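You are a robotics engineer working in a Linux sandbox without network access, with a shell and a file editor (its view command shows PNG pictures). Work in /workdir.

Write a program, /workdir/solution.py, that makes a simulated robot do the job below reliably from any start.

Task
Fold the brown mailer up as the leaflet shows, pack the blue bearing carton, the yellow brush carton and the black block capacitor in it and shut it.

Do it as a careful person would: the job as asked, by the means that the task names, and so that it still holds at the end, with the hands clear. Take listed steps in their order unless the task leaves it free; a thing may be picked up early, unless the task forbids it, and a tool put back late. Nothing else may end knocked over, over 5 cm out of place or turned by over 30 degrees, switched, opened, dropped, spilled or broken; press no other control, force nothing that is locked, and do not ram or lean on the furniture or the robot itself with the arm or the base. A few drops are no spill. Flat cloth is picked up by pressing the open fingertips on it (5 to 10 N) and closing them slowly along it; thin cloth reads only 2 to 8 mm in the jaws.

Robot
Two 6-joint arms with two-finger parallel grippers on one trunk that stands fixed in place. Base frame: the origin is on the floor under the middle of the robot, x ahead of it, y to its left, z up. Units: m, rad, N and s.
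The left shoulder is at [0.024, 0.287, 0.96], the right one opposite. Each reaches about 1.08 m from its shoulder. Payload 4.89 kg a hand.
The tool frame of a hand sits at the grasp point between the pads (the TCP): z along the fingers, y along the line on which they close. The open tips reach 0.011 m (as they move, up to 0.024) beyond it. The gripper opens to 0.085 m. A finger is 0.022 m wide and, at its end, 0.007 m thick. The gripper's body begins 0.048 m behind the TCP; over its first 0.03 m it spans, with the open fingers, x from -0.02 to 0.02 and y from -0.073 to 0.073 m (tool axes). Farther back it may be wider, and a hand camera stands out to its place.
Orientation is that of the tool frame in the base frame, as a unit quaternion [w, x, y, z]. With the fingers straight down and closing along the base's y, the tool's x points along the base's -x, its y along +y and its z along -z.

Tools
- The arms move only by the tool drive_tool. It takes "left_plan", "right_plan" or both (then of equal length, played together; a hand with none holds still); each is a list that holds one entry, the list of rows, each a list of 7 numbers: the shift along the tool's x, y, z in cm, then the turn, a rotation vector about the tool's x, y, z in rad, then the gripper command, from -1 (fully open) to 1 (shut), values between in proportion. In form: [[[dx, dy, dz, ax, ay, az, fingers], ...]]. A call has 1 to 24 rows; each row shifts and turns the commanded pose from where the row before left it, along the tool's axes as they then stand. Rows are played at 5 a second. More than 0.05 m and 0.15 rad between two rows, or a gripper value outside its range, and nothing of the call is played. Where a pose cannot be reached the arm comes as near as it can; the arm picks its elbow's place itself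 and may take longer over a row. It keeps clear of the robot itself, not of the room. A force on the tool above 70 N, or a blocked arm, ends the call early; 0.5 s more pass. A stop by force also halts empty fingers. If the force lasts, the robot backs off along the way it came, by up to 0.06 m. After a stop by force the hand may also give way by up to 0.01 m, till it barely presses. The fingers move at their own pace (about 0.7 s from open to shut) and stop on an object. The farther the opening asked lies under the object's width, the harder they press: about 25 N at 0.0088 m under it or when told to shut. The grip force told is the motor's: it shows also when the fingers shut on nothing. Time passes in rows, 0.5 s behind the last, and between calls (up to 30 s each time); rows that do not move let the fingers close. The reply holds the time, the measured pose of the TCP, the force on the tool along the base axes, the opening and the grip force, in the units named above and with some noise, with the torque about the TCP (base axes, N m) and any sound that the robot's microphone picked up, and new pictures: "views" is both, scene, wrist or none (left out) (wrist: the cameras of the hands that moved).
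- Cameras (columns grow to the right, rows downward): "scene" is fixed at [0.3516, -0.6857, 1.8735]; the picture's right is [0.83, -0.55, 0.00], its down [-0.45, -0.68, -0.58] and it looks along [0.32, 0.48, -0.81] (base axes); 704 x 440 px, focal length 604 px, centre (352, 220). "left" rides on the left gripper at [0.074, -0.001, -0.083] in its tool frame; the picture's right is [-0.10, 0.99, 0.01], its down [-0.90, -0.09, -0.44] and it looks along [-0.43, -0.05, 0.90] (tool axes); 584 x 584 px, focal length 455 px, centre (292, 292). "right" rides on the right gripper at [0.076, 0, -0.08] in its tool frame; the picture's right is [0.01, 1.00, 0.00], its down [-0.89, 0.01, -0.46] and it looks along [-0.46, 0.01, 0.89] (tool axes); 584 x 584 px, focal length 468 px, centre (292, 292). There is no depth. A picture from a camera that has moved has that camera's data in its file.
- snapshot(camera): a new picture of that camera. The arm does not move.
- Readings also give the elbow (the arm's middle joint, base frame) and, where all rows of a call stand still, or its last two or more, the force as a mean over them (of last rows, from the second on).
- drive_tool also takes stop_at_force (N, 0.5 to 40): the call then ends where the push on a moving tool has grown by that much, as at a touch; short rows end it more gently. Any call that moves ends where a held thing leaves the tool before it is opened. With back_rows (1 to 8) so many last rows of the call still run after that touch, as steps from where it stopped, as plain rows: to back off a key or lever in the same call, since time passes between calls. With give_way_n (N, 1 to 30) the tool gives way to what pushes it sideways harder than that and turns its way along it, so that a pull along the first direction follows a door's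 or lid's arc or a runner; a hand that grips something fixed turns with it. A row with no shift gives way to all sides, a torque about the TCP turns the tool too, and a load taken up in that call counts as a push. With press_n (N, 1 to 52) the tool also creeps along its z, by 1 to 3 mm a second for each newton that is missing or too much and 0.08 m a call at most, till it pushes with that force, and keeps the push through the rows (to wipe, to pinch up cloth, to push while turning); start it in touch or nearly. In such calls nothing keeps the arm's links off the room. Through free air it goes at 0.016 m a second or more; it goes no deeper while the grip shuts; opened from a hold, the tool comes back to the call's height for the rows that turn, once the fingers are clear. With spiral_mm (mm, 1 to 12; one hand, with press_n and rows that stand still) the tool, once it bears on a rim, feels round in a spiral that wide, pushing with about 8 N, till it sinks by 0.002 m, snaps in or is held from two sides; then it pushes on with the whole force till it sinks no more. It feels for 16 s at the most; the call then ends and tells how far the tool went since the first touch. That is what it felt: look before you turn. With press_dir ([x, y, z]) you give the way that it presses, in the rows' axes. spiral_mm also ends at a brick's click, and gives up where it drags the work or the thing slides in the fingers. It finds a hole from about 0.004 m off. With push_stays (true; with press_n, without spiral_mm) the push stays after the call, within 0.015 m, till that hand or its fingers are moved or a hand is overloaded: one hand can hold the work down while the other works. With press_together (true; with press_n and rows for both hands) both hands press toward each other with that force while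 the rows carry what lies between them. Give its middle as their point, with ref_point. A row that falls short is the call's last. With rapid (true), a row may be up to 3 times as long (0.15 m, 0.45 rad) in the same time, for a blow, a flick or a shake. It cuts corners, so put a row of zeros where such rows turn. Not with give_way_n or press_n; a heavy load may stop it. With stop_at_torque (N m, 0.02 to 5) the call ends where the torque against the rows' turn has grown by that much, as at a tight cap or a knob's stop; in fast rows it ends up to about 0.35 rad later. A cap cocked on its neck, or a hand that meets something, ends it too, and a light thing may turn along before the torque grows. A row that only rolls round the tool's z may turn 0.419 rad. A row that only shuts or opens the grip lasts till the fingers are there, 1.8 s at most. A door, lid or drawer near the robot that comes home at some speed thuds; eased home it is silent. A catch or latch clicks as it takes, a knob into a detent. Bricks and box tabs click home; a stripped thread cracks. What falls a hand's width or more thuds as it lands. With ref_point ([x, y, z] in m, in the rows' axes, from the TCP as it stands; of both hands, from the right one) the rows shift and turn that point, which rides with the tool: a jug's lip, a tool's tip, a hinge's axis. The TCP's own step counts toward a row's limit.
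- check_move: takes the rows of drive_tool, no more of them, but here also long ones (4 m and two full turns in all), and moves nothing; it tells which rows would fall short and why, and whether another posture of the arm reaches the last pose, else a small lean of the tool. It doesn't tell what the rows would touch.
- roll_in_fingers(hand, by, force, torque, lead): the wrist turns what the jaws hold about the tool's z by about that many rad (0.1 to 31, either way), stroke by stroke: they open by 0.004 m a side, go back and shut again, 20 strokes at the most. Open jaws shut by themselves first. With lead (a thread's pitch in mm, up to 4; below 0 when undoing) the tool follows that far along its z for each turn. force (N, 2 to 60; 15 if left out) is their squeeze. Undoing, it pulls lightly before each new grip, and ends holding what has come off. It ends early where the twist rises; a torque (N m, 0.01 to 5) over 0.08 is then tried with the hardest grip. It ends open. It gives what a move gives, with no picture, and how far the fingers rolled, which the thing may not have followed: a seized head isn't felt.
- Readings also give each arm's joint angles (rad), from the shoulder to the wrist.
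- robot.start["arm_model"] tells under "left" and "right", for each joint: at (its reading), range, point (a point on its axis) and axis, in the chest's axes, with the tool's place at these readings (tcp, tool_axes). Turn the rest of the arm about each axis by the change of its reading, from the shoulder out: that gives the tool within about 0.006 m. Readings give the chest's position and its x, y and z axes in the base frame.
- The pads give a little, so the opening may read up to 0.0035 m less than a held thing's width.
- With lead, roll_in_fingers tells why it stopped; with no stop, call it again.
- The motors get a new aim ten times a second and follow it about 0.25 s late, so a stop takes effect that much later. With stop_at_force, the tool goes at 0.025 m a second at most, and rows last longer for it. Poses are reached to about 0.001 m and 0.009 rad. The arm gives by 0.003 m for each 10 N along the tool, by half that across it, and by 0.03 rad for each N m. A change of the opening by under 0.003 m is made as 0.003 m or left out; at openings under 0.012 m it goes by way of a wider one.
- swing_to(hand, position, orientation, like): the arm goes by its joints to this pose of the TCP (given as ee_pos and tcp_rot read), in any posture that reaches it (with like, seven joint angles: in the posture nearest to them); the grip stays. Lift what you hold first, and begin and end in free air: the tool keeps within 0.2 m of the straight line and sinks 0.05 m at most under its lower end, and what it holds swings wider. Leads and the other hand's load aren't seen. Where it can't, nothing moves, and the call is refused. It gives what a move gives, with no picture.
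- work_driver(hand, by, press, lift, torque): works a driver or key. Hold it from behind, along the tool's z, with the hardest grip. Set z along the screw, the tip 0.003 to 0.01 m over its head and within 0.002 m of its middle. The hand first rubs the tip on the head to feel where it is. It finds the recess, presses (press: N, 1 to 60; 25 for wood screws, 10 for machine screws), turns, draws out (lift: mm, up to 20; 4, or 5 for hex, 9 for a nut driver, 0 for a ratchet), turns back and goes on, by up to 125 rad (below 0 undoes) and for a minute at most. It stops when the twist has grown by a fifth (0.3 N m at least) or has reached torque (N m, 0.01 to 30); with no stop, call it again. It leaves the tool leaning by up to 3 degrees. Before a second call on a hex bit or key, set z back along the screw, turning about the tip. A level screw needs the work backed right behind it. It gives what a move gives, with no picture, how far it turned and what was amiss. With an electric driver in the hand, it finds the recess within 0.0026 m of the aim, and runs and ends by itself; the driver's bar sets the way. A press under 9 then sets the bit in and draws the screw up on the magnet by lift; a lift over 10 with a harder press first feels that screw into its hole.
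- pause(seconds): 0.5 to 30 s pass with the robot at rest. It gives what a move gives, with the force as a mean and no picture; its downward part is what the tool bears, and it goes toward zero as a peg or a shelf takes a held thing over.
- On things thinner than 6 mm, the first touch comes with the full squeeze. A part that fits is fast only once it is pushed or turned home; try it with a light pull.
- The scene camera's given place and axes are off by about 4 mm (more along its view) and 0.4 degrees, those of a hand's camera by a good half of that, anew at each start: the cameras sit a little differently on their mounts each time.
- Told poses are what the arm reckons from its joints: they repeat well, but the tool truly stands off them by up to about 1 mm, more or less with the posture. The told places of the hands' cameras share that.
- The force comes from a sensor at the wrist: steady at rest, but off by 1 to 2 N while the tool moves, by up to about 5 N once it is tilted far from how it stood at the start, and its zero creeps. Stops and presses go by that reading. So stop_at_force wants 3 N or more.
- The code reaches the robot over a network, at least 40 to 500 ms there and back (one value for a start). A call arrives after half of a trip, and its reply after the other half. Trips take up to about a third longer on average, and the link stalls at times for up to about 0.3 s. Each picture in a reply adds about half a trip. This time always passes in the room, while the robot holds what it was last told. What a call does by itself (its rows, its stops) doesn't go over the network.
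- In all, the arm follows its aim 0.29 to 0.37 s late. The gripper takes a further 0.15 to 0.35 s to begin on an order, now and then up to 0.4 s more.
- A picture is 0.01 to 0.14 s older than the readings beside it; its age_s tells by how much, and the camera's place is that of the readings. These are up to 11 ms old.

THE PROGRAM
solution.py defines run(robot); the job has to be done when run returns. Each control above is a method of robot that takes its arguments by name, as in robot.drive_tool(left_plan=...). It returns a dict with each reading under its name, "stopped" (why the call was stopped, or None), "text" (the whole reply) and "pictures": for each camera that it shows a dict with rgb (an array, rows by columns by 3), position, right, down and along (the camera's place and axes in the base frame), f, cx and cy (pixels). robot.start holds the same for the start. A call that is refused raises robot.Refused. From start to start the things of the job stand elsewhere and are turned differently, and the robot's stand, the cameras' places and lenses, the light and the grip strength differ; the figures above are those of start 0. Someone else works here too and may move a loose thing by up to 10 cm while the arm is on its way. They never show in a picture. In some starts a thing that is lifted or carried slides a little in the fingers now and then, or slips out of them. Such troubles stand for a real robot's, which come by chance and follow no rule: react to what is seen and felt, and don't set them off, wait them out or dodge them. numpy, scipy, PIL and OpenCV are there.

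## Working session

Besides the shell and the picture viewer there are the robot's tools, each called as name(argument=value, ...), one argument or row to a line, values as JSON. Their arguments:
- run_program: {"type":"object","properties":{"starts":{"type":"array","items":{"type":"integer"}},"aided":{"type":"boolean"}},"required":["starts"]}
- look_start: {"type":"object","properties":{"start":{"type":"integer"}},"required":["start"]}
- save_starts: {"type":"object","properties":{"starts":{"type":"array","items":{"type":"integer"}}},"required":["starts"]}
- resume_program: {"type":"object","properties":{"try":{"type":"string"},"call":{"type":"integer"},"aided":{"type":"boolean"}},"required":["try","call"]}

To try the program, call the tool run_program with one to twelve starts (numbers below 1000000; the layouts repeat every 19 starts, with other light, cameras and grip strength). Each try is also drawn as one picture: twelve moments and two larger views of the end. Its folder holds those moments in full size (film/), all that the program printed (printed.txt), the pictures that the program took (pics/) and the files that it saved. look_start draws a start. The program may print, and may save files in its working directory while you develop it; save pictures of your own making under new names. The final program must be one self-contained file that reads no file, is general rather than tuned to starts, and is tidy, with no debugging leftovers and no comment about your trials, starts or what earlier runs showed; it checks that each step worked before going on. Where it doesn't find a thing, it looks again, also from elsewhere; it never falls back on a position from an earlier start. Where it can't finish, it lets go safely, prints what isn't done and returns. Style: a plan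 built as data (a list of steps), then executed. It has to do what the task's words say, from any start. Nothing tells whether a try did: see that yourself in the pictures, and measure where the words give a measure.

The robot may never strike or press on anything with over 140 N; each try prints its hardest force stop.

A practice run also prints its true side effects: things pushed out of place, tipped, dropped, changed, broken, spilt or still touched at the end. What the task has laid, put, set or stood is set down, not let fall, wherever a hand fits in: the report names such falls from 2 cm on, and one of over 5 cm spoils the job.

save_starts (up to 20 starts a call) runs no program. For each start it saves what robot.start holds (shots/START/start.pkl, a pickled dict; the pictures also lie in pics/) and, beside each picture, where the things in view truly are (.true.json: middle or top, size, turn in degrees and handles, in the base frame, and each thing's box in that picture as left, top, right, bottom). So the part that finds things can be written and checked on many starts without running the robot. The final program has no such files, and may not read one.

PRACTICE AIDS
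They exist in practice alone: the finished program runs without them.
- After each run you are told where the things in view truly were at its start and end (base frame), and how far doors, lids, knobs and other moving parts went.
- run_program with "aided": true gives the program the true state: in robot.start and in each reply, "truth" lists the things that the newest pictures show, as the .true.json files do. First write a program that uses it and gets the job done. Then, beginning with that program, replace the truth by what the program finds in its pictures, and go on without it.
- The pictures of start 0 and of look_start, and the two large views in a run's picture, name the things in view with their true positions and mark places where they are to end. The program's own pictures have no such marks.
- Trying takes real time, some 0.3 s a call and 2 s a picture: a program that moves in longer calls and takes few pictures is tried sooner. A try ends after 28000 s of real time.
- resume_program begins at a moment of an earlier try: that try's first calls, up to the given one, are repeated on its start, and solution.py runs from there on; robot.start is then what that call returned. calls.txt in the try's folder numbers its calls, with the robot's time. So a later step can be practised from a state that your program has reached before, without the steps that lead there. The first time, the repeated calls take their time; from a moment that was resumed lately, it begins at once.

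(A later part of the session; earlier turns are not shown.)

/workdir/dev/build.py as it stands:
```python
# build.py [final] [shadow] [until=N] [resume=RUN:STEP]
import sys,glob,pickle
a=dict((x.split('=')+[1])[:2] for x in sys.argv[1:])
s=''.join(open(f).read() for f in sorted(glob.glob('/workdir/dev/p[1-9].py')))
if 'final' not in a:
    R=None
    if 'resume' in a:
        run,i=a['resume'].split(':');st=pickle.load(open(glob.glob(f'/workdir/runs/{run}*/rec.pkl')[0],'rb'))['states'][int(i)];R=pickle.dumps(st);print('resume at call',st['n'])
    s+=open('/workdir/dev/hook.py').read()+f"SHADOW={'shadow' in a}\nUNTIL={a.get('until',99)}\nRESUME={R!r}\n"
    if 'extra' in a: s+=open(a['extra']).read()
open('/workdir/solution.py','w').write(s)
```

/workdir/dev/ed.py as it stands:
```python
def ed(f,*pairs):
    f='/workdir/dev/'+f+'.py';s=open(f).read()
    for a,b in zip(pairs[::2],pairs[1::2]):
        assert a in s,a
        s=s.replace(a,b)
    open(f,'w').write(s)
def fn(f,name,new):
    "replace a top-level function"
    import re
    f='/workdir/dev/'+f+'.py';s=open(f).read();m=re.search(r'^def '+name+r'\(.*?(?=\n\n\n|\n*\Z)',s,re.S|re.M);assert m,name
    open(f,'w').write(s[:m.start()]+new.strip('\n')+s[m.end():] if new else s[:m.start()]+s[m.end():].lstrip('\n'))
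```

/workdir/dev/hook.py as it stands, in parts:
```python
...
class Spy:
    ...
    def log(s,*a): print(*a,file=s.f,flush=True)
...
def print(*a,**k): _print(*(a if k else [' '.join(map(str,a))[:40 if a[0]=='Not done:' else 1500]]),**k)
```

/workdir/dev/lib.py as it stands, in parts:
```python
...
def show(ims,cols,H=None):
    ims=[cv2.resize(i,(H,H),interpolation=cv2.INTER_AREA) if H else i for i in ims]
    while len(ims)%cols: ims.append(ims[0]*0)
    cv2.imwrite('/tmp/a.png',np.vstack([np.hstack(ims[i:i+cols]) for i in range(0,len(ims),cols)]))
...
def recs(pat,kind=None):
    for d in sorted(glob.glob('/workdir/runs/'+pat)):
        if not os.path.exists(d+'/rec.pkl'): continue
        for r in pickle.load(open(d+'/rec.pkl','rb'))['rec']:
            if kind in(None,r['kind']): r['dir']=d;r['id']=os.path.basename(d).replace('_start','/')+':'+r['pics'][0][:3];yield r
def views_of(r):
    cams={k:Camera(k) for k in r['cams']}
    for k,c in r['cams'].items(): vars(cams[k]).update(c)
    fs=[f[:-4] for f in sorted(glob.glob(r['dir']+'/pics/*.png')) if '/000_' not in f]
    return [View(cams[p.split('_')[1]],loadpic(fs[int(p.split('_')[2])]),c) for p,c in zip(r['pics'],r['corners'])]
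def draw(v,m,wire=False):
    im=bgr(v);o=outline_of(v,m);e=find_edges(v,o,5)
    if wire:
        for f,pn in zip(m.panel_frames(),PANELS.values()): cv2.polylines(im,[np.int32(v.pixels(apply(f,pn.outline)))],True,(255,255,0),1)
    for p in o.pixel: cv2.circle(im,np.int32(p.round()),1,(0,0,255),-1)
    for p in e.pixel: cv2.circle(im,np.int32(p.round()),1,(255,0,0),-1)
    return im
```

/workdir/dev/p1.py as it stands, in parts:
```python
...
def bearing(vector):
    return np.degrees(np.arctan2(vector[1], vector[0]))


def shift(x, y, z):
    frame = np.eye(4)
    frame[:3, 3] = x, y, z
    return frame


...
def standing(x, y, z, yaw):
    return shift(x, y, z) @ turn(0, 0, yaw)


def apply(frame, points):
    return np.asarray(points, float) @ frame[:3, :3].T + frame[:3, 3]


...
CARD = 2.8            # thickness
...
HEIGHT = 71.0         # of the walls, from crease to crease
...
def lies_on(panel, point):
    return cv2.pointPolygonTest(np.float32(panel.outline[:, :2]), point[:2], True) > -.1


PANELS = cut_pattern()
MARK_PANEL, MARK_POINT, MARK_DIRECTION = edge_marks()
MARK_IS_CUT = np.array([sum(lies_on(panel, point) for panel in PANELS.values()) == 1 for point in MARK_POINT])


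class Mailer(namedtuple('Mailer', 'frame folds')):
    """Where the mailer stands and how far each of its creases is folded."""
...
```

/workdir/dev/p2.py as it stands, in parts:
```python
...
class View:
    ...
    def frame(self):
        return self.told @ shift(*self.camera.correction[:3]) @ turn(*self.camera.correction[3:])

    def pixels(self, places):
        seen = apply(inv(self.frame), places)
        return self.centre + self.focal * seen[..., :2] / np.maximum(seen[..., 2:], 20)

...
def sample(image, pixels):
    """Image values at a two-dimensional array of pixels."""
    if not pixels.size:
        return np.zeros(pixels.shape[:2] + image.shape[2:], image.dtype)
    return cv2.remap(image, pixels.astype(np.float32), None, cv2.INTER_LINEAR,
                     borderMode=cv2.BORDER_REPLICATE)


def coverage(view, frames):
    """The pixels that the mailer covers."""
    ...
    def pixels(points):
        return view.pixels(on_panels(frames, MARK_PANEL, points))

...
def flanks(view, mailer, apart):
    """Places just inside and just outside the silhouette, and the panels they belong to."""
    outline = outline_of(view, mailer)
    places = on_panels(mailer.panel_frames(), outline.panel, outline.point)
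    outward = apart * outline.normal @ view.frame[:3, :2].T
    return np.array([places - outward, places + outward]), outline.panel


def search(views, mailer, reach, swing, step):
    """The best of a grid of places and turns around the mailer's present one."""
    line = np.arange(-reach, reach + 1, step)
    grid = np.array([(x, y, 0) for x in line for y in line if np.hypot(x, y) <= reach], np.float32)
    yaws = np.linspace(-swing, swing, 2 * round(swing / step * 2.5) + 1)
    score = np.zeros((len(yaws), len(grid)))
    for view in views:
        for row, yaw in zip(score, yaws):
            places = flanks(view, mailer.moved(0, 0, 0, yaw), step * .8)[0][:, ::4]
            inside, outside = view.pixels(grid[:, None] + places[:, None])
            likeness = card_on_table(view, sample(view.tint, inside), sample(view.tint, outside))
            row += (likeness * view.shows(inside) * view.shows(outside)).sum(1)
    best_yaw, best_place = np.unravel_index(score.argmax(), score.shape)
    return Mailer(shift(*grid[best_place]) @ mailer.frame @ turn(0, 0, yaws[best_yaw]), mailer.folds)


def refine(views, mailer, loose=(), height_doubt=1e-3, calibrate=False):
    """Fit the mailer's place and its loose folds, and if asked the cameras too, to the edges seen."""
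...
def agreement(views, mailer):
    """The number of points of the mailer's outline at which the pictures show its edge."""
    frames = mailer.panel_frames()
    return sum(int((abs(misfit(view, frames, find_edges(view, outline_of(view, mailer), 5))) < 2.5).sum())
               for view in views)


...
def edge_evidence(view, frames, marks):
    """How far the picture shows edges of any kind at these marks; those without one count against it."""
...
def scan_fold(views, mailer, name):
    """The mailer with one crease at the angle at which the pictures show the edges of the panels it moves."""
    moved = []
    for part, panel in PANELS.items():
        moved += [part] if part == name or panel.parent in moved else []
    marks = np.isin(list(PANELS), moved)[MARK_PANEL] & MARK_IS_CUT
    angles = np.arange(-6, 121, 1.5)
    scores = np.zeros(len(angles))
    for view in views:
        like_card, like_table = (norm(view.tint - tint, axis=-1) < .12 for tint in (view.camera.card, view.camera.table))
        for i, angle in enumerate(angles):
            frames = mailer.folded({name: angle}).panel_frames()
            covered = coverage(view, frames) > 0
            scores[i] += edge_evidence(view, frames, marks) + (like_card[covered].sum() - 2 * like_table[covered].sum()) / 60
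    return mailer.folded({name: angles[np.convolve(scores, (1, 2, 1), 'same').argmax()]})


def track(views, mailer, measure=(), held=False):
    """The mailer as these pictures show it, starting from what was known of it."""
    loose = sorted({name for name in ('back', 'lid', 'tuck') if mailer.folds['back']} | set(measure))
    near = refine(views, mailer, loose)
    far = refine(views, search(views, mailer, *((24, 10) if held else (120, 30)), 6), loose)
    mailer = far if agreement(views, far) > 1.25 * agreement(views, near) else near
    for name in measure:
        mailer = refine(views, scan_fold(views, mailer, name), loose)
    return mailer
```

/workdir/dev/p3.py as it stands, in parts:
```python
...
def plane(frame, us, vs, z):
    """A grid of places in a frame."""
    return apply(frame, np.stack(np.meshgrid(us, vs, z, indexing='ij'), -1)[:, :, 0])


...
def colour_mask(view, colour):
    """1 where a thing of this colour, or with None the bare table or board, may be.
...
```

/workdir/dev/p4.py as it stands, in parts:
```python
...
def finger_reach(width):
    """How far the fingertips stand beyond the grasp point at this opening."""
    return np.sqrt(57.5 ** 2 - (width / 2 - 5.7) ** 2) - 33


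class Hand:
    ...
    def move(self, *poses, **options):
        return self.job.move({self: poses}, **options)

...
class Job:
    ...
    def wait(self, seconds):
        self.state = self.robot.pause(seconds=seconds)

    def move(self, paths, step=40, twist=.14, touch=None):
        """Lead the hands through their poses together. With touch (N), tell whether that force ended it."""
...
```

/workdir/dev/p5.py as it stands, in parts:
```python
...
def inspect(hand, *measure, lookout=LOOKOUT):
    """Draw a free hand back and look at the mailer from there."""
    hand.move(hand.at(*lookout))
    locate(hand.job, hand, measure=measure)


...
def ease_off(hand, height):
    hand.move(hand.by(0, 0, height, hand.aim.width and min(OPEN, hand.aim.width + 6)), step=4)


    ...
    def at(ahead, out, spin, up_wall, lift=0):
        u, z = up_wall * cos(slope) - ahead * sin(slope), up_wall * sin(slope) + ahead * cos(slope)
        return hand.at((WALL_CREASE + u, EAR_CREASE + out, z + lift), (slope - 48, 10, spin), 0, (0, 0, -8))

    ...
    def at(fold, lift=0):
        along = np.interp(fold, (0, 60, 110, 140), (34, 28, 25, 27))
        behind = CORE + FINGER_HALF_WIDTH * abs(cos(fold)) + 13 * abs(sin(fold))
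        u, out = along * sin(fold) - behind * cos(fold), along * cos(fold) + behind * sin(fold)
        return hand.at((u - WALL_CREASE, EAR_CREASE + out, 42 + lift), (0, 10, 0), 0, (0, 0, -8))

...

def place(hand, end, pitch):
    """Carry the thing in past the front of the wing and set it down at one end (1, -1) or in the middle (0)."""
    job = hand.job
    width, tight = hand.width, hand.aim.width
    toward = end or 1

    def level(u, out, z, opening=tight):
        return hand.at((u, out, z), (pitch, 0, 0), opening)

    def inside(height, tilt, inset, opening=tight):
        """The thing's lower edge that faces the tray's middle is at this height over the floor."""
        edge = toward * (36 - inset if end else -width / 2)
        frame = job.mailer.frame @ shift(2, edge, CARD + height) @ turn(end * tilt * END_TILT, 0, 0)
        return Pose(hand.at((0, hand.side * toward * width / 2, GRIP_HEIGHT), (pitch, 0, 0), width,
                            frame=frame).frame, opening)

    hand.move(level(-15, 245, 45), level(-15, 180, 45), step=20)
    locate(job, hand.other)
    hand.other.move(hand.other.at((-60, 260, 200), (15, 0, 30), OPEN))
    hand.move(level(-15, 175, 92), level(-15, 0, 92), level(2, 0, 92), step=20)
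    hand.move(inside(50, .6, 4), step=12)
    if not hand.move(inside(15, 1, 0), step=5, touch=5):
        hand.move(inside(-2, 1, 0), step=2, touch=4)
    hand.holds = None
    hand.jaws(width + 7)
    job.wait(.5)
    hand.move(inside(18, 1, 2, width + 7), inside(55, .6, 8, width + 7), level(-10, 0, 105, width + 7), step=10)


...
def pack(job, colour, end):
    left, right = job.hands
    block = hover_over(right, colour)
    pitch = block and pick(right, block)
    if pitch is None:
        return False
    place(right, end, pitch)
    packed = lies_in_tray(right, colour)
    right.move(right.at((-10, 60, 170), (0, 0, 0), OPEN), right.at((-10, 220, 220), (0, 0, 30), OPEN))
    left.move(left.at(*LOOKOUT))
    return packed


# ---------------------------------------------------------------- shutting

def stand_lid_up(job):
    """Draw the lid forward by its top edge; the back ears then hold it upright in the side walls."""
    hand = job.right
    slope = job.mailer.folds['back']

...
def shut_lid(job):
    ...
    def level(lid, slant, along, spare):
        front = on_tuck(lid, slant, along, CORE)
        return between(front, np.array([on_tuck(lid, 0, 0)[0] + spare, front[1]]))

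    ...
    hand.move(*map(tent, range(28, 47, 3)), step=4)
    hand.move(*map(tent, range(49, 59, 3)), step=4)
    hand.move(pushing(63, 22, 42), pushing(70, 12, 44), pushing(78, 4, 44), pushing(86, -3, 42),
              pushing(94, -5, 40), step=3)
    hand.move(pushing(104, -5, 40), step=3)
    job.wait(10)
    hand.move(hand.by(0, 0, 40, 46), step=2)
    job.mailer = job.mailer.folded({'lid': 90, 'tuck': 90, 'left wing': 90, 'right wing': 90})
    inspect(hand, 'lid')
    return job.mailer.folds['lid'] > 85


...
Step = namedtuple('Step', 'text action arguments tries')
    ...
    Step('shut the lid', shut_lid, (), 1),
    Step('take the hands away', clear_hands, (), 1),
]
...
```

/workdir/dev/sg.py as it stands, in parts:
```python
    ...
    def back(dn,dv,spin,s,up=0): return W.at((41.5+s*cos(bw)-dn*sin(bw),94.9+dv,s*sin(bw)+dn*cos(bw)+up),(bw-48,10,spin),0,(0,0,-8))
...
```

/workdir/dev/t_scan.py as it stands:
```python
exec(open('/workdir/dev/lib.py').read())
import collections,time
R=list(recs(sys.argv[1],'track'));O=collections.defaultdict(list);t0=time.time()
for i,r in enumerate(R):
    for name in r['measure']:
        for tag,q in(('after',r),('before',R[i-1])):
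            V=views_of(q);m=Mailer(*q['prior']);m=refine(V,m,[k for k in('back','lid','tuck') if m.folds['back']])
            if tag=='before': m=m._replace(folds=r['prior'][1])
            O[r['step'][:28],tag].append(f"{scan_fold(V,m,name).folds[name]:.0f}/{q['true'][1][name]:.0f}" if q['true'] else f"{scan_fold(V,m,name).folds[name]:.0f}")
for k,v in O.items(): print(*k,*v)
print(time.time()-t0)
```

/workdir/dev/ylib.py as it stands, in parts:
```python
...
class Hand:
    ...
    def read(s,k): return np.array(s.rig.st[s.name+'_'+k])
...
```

```bash
cd /workdir; cat > /tmp/t6.py <<'E'
exec(open('/workdir/dev/lib.py').read())
ims=[]
for r in recs('049_start10[01][037]','track'):
    if r['step']=='lift the right side flap':
        V=views_of(r);m=track(V,Mailer(*r['prior']),r['measure'],True);print(m.folds['right outer']);v=V[-1]
        ims.append(draw(v,m,True)[20:300,170:450])
        v=V[0];c=np.int32(v.pixels(apply(m.frame,(0,-130,30))));ims.append(draw(v,m,True)[max(0,c[1]-70):c[1]+70,c[0]-70:c[0]+70])
show(ims[::2]+ims[1::2],3,450)
E
python3 /tmp/t6.py; for s in 1000 1003; do sed -n '/^#12/,/^#13/p' runs/049_start$s/log.txt | cut -c1-170; done
```

```text
46.40398771714965
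37.64747441421587
45.04630795831587
#12 lift the right side flap call 96 t 221.3
    . 97 L[-41. 67.3 47.2] F[-0.4 0.5 2.1] w2.7 g40 R[ -13.7 -141.9 184.9] F[ 0. -0.3 0.1] w0.0 g26
    . 98 L[-41. 67.3 47.2] F[-0.5 0.1 2.5] w2.7 g40 R[ -75.5 -220.5 39.8] F[ 0.3 -1.5 0. ] w0.0 g26
    . 99 L[-13.8 67.4 77.8] F[-0.6 0.8 2.5] w2.7 g40 R[ -75.1 -220.6 40. ] F[ 0.6 -1. 0. ] w0.0 g26
    . 100 L[-13.6 67.2 77.7] F[-0. 0.4 1.4] w2.7 g40 R[ -27.7 -220.9 15.5] F[-0.2 -1. -0.5] w0.0 g26
    . 101 L[-40. 67.3 47.2] F[2.4 0.1 3.6] w3.2 g40 R[ -27.5 -221.2 15.5] F[-2.5 -1.1 -1. ] w0.0 g25
    . 102 L[-40.6 67.9 47. ] F[0.5 1.9 3.7] w2.7 g40 R[-26.7 -98.3 127.1] F[ 0.4 -1.5 -0.2] w0.0 g26
    . 103 L[-40.6 67.9 47.1] F[0.9 2.1 3.8] w2.7 g40 R[-26.6 -98.4 127.2] F[-0.1 -1.4 -0.3] w0.0 g26
    . 104 L[-41. 67.1 47.4] F[ 0.7 -0.2 4.5] w2.7 g40 R[ -26.9 -216.5 38.3] F[ 0.1 -0.5 0.3] w0.0 g25
    . 105 L[-41. 67.1 47.2] F[ 0.4 -0.5 4.2] w2.7 g40 R[ -60.8 -168.4 173.7] F[-0.1 -0.9 -0.4] w0.0 g26
    . 106 L[-41.1 67.1 47.3] F[-0.3 -0.5 5. ] w2.7 g40 R[ -16.2 -143.8 198.3] F[-0.5 -0.2 0.3] w84.8 g0
  see 107 moved[ 0.  -0.2 -0.3] n[194, 234] 0s B=60(60) RO=46(37) err[-0.9  0.1 -0.4] OVERRIDE ['right outer']
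#13 roll the right side wall in call 108 t 251.4
#12 lift the right side flap call 96 t 190.8
    . 97 L[-42. 66.9 48.1] F[0.2 1. 1. ] w2.9 g38 R[ -13.2 -143.3 185. ] F[0.3 0.5 0. ] w0.0 g31
    . 98 L[-41.9 67. 48. ] F[-0.3 0.6 1. ] w2.9 g38 R[ -73.9 -222.8 40.2] F[ 0.7 0.1 -0.5] w0.0 g32
    . 99 L[-15.3 66.5 78.6] F[0.5 0.7 0.4] w2.9 g38 R[ -73.6 -222.9 40. ] F[ 0.1 0.1 -0.6] w0.0 g32
    . 100 L[-15.2 66.2 78.5] F[ 0.4 -0.4 0.2] w2.9 g38 R[ -26.1 -222.5 15.5] F[-0. 0.2 -1.2] w0.0 g32
    . 101 L[-41.2 66.9 47.6] F[3.2 1. 2.8] w3.2 g38 R[ -26.5 -222.5 15.5] F[-1.7 0.4 -1.9] w0.0 g31
    . 102 L[-41.8 66.7 47.4] F[0.6 1.3 1.9] w2.9 g37 R[-25.7 -99.7 127.8] F[ 0.4 0.1 -0.4] w0.0 g31
    . 103 L[-41.7 66.7 47.4] F[0.5 1.4 2. ] w2.9 g38 R[-25.6 -99.9 127.9] F[ 0.3 -0.1 -0.2] w0.0 g32
    . 104 L[-41.5 66.7 47.3] F[-0.1 1. 3. ] w3.2 g38 R[ -25.7 -217.2 38.8] F[-0.1 0.2 -0.4] w0.0 g32
    . 105 L[-41.9 66.7 47.4] F[-0.5 0.2 1.8] w2.9 g38 R[ -60.7 -170.6 173.2] F[ 0.3 0.3 -0.7] w0.0 g31
    . 106 L[-41.8 66.6 47.3] F[-1.1 1.6 2.7] w2.9 g38 R[ -15.8 -145.3 198. ] F[-0. 0.5 -0.2] w85.1 g0
  see 107 moved[-0.1 -0.5 -0.4] n[235, 203] 0s B=60(60) RO=38(37) err[-0.5  0.2  0.4]
#13 roll the right side wall in call 108 t 217.2
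```

View /tmp/a.png

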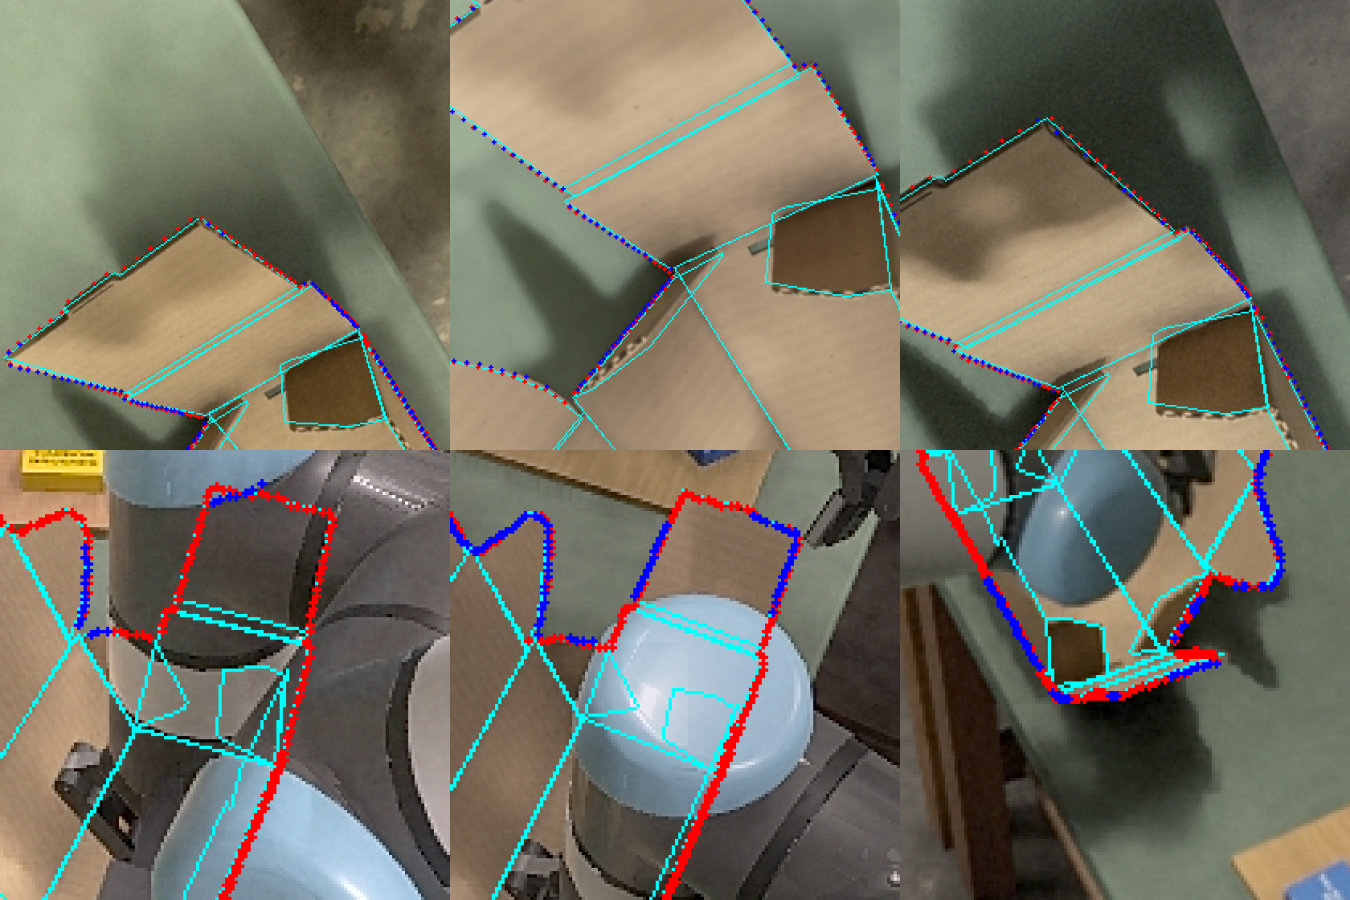

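```bash
cd /workdir && python3 - <<'E'
exec(open('dev/ed.py').read())
fn('p2','track','''
def track(views, mailer, measure=(), held=False):
    """The mailer as these pictures show it, starting from what was known of it."""
    loose = ('back', 'lid', 'tuck') if mailer.folds['back'] else ()
    near = refine(views, mailer, loose)
    far = refine(views, search(views, mailer, *((24, 10) if held else (120, 30)), 6), loose)
    mailer = far if agreement(views, far) > 1.25 * agreement(views, near) else near
    for name in measure:
        mailer = scan_fold(views, mailer, name)
    return mailer
''')
ed('p2','''silhouette, and the panels they belong to."""''','''silhouette."""''',"places + outward]), outline.panel","places + outward])","step * .8)[0][:, ::4]","step * .8)[:, ::4]",
'''        like_card, like_table = (norm(view.tint - tint, axis=-1) < .12 for tint in (view.camera.card, view.camera.table))
''','''        card, table = (norm(view.tint - tint, axis=-1) < .12 for tint in (view.camera.card, view.camera.table))
        worth_covering = (card - 2. * table) / 60
''','''            covered = coverage(view, frames) > 0
            scores[i] += edge_evidence(view, frames, marks) + (like_card[covered].sum() - 2 * like_table[covered].sum()) / 60
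''','''            scores[i] += edge_evidence(view, frames, marks) + worth_covering[coverage(view, frames) > 0].sum()
''')
ed('p5','''def place(hand, end, pitch):''','''def offset_in_jaws(hand, colour):
    """How far the middle of the held thing lies ahead of the fingertips, along the mailer's u."""
    view = hand.job.view(hand)
    tips = standing(*apply(hand.frame, (0, 0, finger_reach(hand.width))), bearing(hand.job.mailer.frame[:2, 0]))
    us = np.arange(-60, 61)
    strip = sample(colour_mask(view, colour), view.pixels(plane(tips, us, np.arange(-10, 11, 2), 2)))
    spanned = us[strip.mean(1) > .4]
    return (spanned[0] + spanned[-1]) / 2 if len(spanned) > 25 else 0


def place(hand, colour, end, pitch):''',
"        return hand.at((u, out, z), (pitch, 0, 0), opening)","        return hand.at((u - offset, out, z), (pitch, 0, 0), opening)",
"shift(2, edge, CARD + height)","shift(2 - offset, edge, CARD + height)",
"    toward = end or 1\n","    toward, offset = end or 1, 0\n",
"OPEN))\n    hand.move(level(-15, 175, 92)","OPEN))\n    offset = offset_in_jaws(hand, colour)\n    hand.move(level(-15, 175, 92)",
"place(right, end, pitch)","place(right, colour, end, pitch)",
'''    inspect(hand, 'lid')
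    return job.mailer.folds['lid'] > 85
''','''    inspect(hand, 'lid', 'tuck')
    return job.mailer.folds['lid'] > 65 and job.mailer.folds['tuck'] > 80


def press_lid_home(job):
    """Press the lid down by its front edge if it has sprung back."""
    hand = job.right
    if job.mailer.folds['lid'] < SHUT:
        hand.move(*(hand.at((-15, 10, z), (0, 0, 90)) for z in (160, 105)))
        hand.move(hand.at((-15, 10, HEIGHT - 2), (0, 0, 90)), step=2)
        job.wait(15)
        ease_off(hand, 30)
        inspect(hand, 'lid')
    return job.mailer.folds['lid'] >= SHUT
''',"    return job.mailer.folds['lid'] > 85\n","    return job.mailer.folds['lid'] >= SHUT\n",
"shutting\n\ndef stand","shutting\n\nSHUT = 83    # the least that the cameras read for a lid that is down\n\n\ndef stand",
"    Step('take the hands away'","    Step('press the lid home', press_lid_home, (), 2),\n    Step('take the hands away'")
open('dev/hook.py','a').write('''_oij=offset_in_jaws
def offset_in_jaws(h,c): o=_oij(h,c);SPY.log('  offset',o,SPY.n);return o
''')
E
cat > /tmp/t7.py <<'E'
exec(open('/workdir/dev/lib.py').read())
for r in recs('04[89]*','track'):
    if r['step']=='shut the lid':
        V=views_of(r);m=track(V,Mailer(*r['prior']),('lid','tuck'));print(r['id'],m.folds['lid'],m.folds['tuck'],m.folds['back'])
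E
python3 /tmp/t7.py
```

```text
048/1009:338 88.5 96.0 91.04552317201998
049/1000:333 85.5 90.0 90.74230006748815
049/1003:327 88.5 88.5 90.94212944537617
049/1005:337 88.5 87.0 91.092404207821
049/1012:337 87.0 88.5 90.79135138041794
049/1017:342 85.5 90.0 90.80330614590996
```

```bash
cd /workdir && python3 - <<'E'
exec(open('dev/ed.py').read())
ed('p1','''MARK_IS_CUT = np.array([sum(lies_on(panel, point) for panel in PANELS.values()) == 1 for point in MARK_POINT])
''','''MARK_TOUCHES = [[name for name, panel in PANELS.items() if lies_on(panel, point)] for point in MARK_POINT]
''')
ed('p2',"    marks = np.isin(list(PANELS), moved)[MARK_PANEL] & MARK_IS_CUT","    sharp = [len(parts) == 1 or mailer.folds[parts[-1]] > 45 for parts in MARK_TOUCHES]\n    marks = np.isin(list(PANELS), moved)[MARK_PANEL] & sharp")
E
python3 /tmp/t7.py; python3 dev/t_scan.py '04[89]*' | grep -vE "ear|wing|tuck"
```

```text
048/1009:338 90.0 87.0 91.04552317201998
049/1000:333 96.0 79.5 90.74230006748815
049/1003:327 93.0 84.0 90.94212944537617
049/1005:337 88.5 87.0 91.092404207821
049/1012:337 88.5 87.0 90.79135138041794
049/1017:342 91.5 85.5 90.80330614590996
fold up the back wall after 60/60 58/59 60/59 58/60 60/60 60/60
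fold up the back wall before 0/2 0/1 0/2 0/1 0/1 0/1
lift the right side flap after 38/42 46/37 38/37 44/37 45/37 45/37
lift the right side flap before 0/0 0/0 0/0 0/0 0/0 0/0
roll the right side wall in after 88/90 88/90 88/90 88/90 88/90 88/90
roll the right side wall in before -4/42 26/37 32/37 39/37 16/37 20/37
lift the left side flap after 38/42 38/37 38/37 38/37 38/37 45/37
lift the left side flap before 0/0 0/0 0/0 0/0 0/0 0/0
roll the left side wall in after 88/90 88/90 90/90 90/90 88/90 88/90
roll the left side wall in before 16/42 24/37 32/37 33/37 16/37 22/37
let the tray stand by itself after 87/90 88/90 88/90 88/90 88/90 88/90
let the tray stand by itself before 88/90 86/90 88/90 88/90 88/90 88/90
stand the lid up after 92/91 90/91 92/91 90/91 90/91 90/91
stand the lid up before 62/62 60/60 60/60 60/59 60/60 60/60
shut the lid after 90/91 96/91 93/91 88/91 88/91 92/91
shut the lid before 2/2 2/2 3/2 2/2 2/2 2/2
take the hands away after 93/91 90/91 93/91 93/91 90/91 93/91
take the hands away before 90/91 96/91 93/91 88/91 88/91 92/91
219.83563685417175
```

```bash
cd /workdir && python3 - <<'E'
exec(open('dev/ed.py').read())
ed('p5',"job.mailer.folds['lid'] > 65 and job.mailer.folds['tuck'] > 80","job.mailer.folds['lid'] > 65 and job.mailer.folds['lid'] + job.mailer.folds['tuck'] > 165","SHUT = 83","SHUT = 85")
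E
python3 dev/build.py
```

```text
(no output)
```

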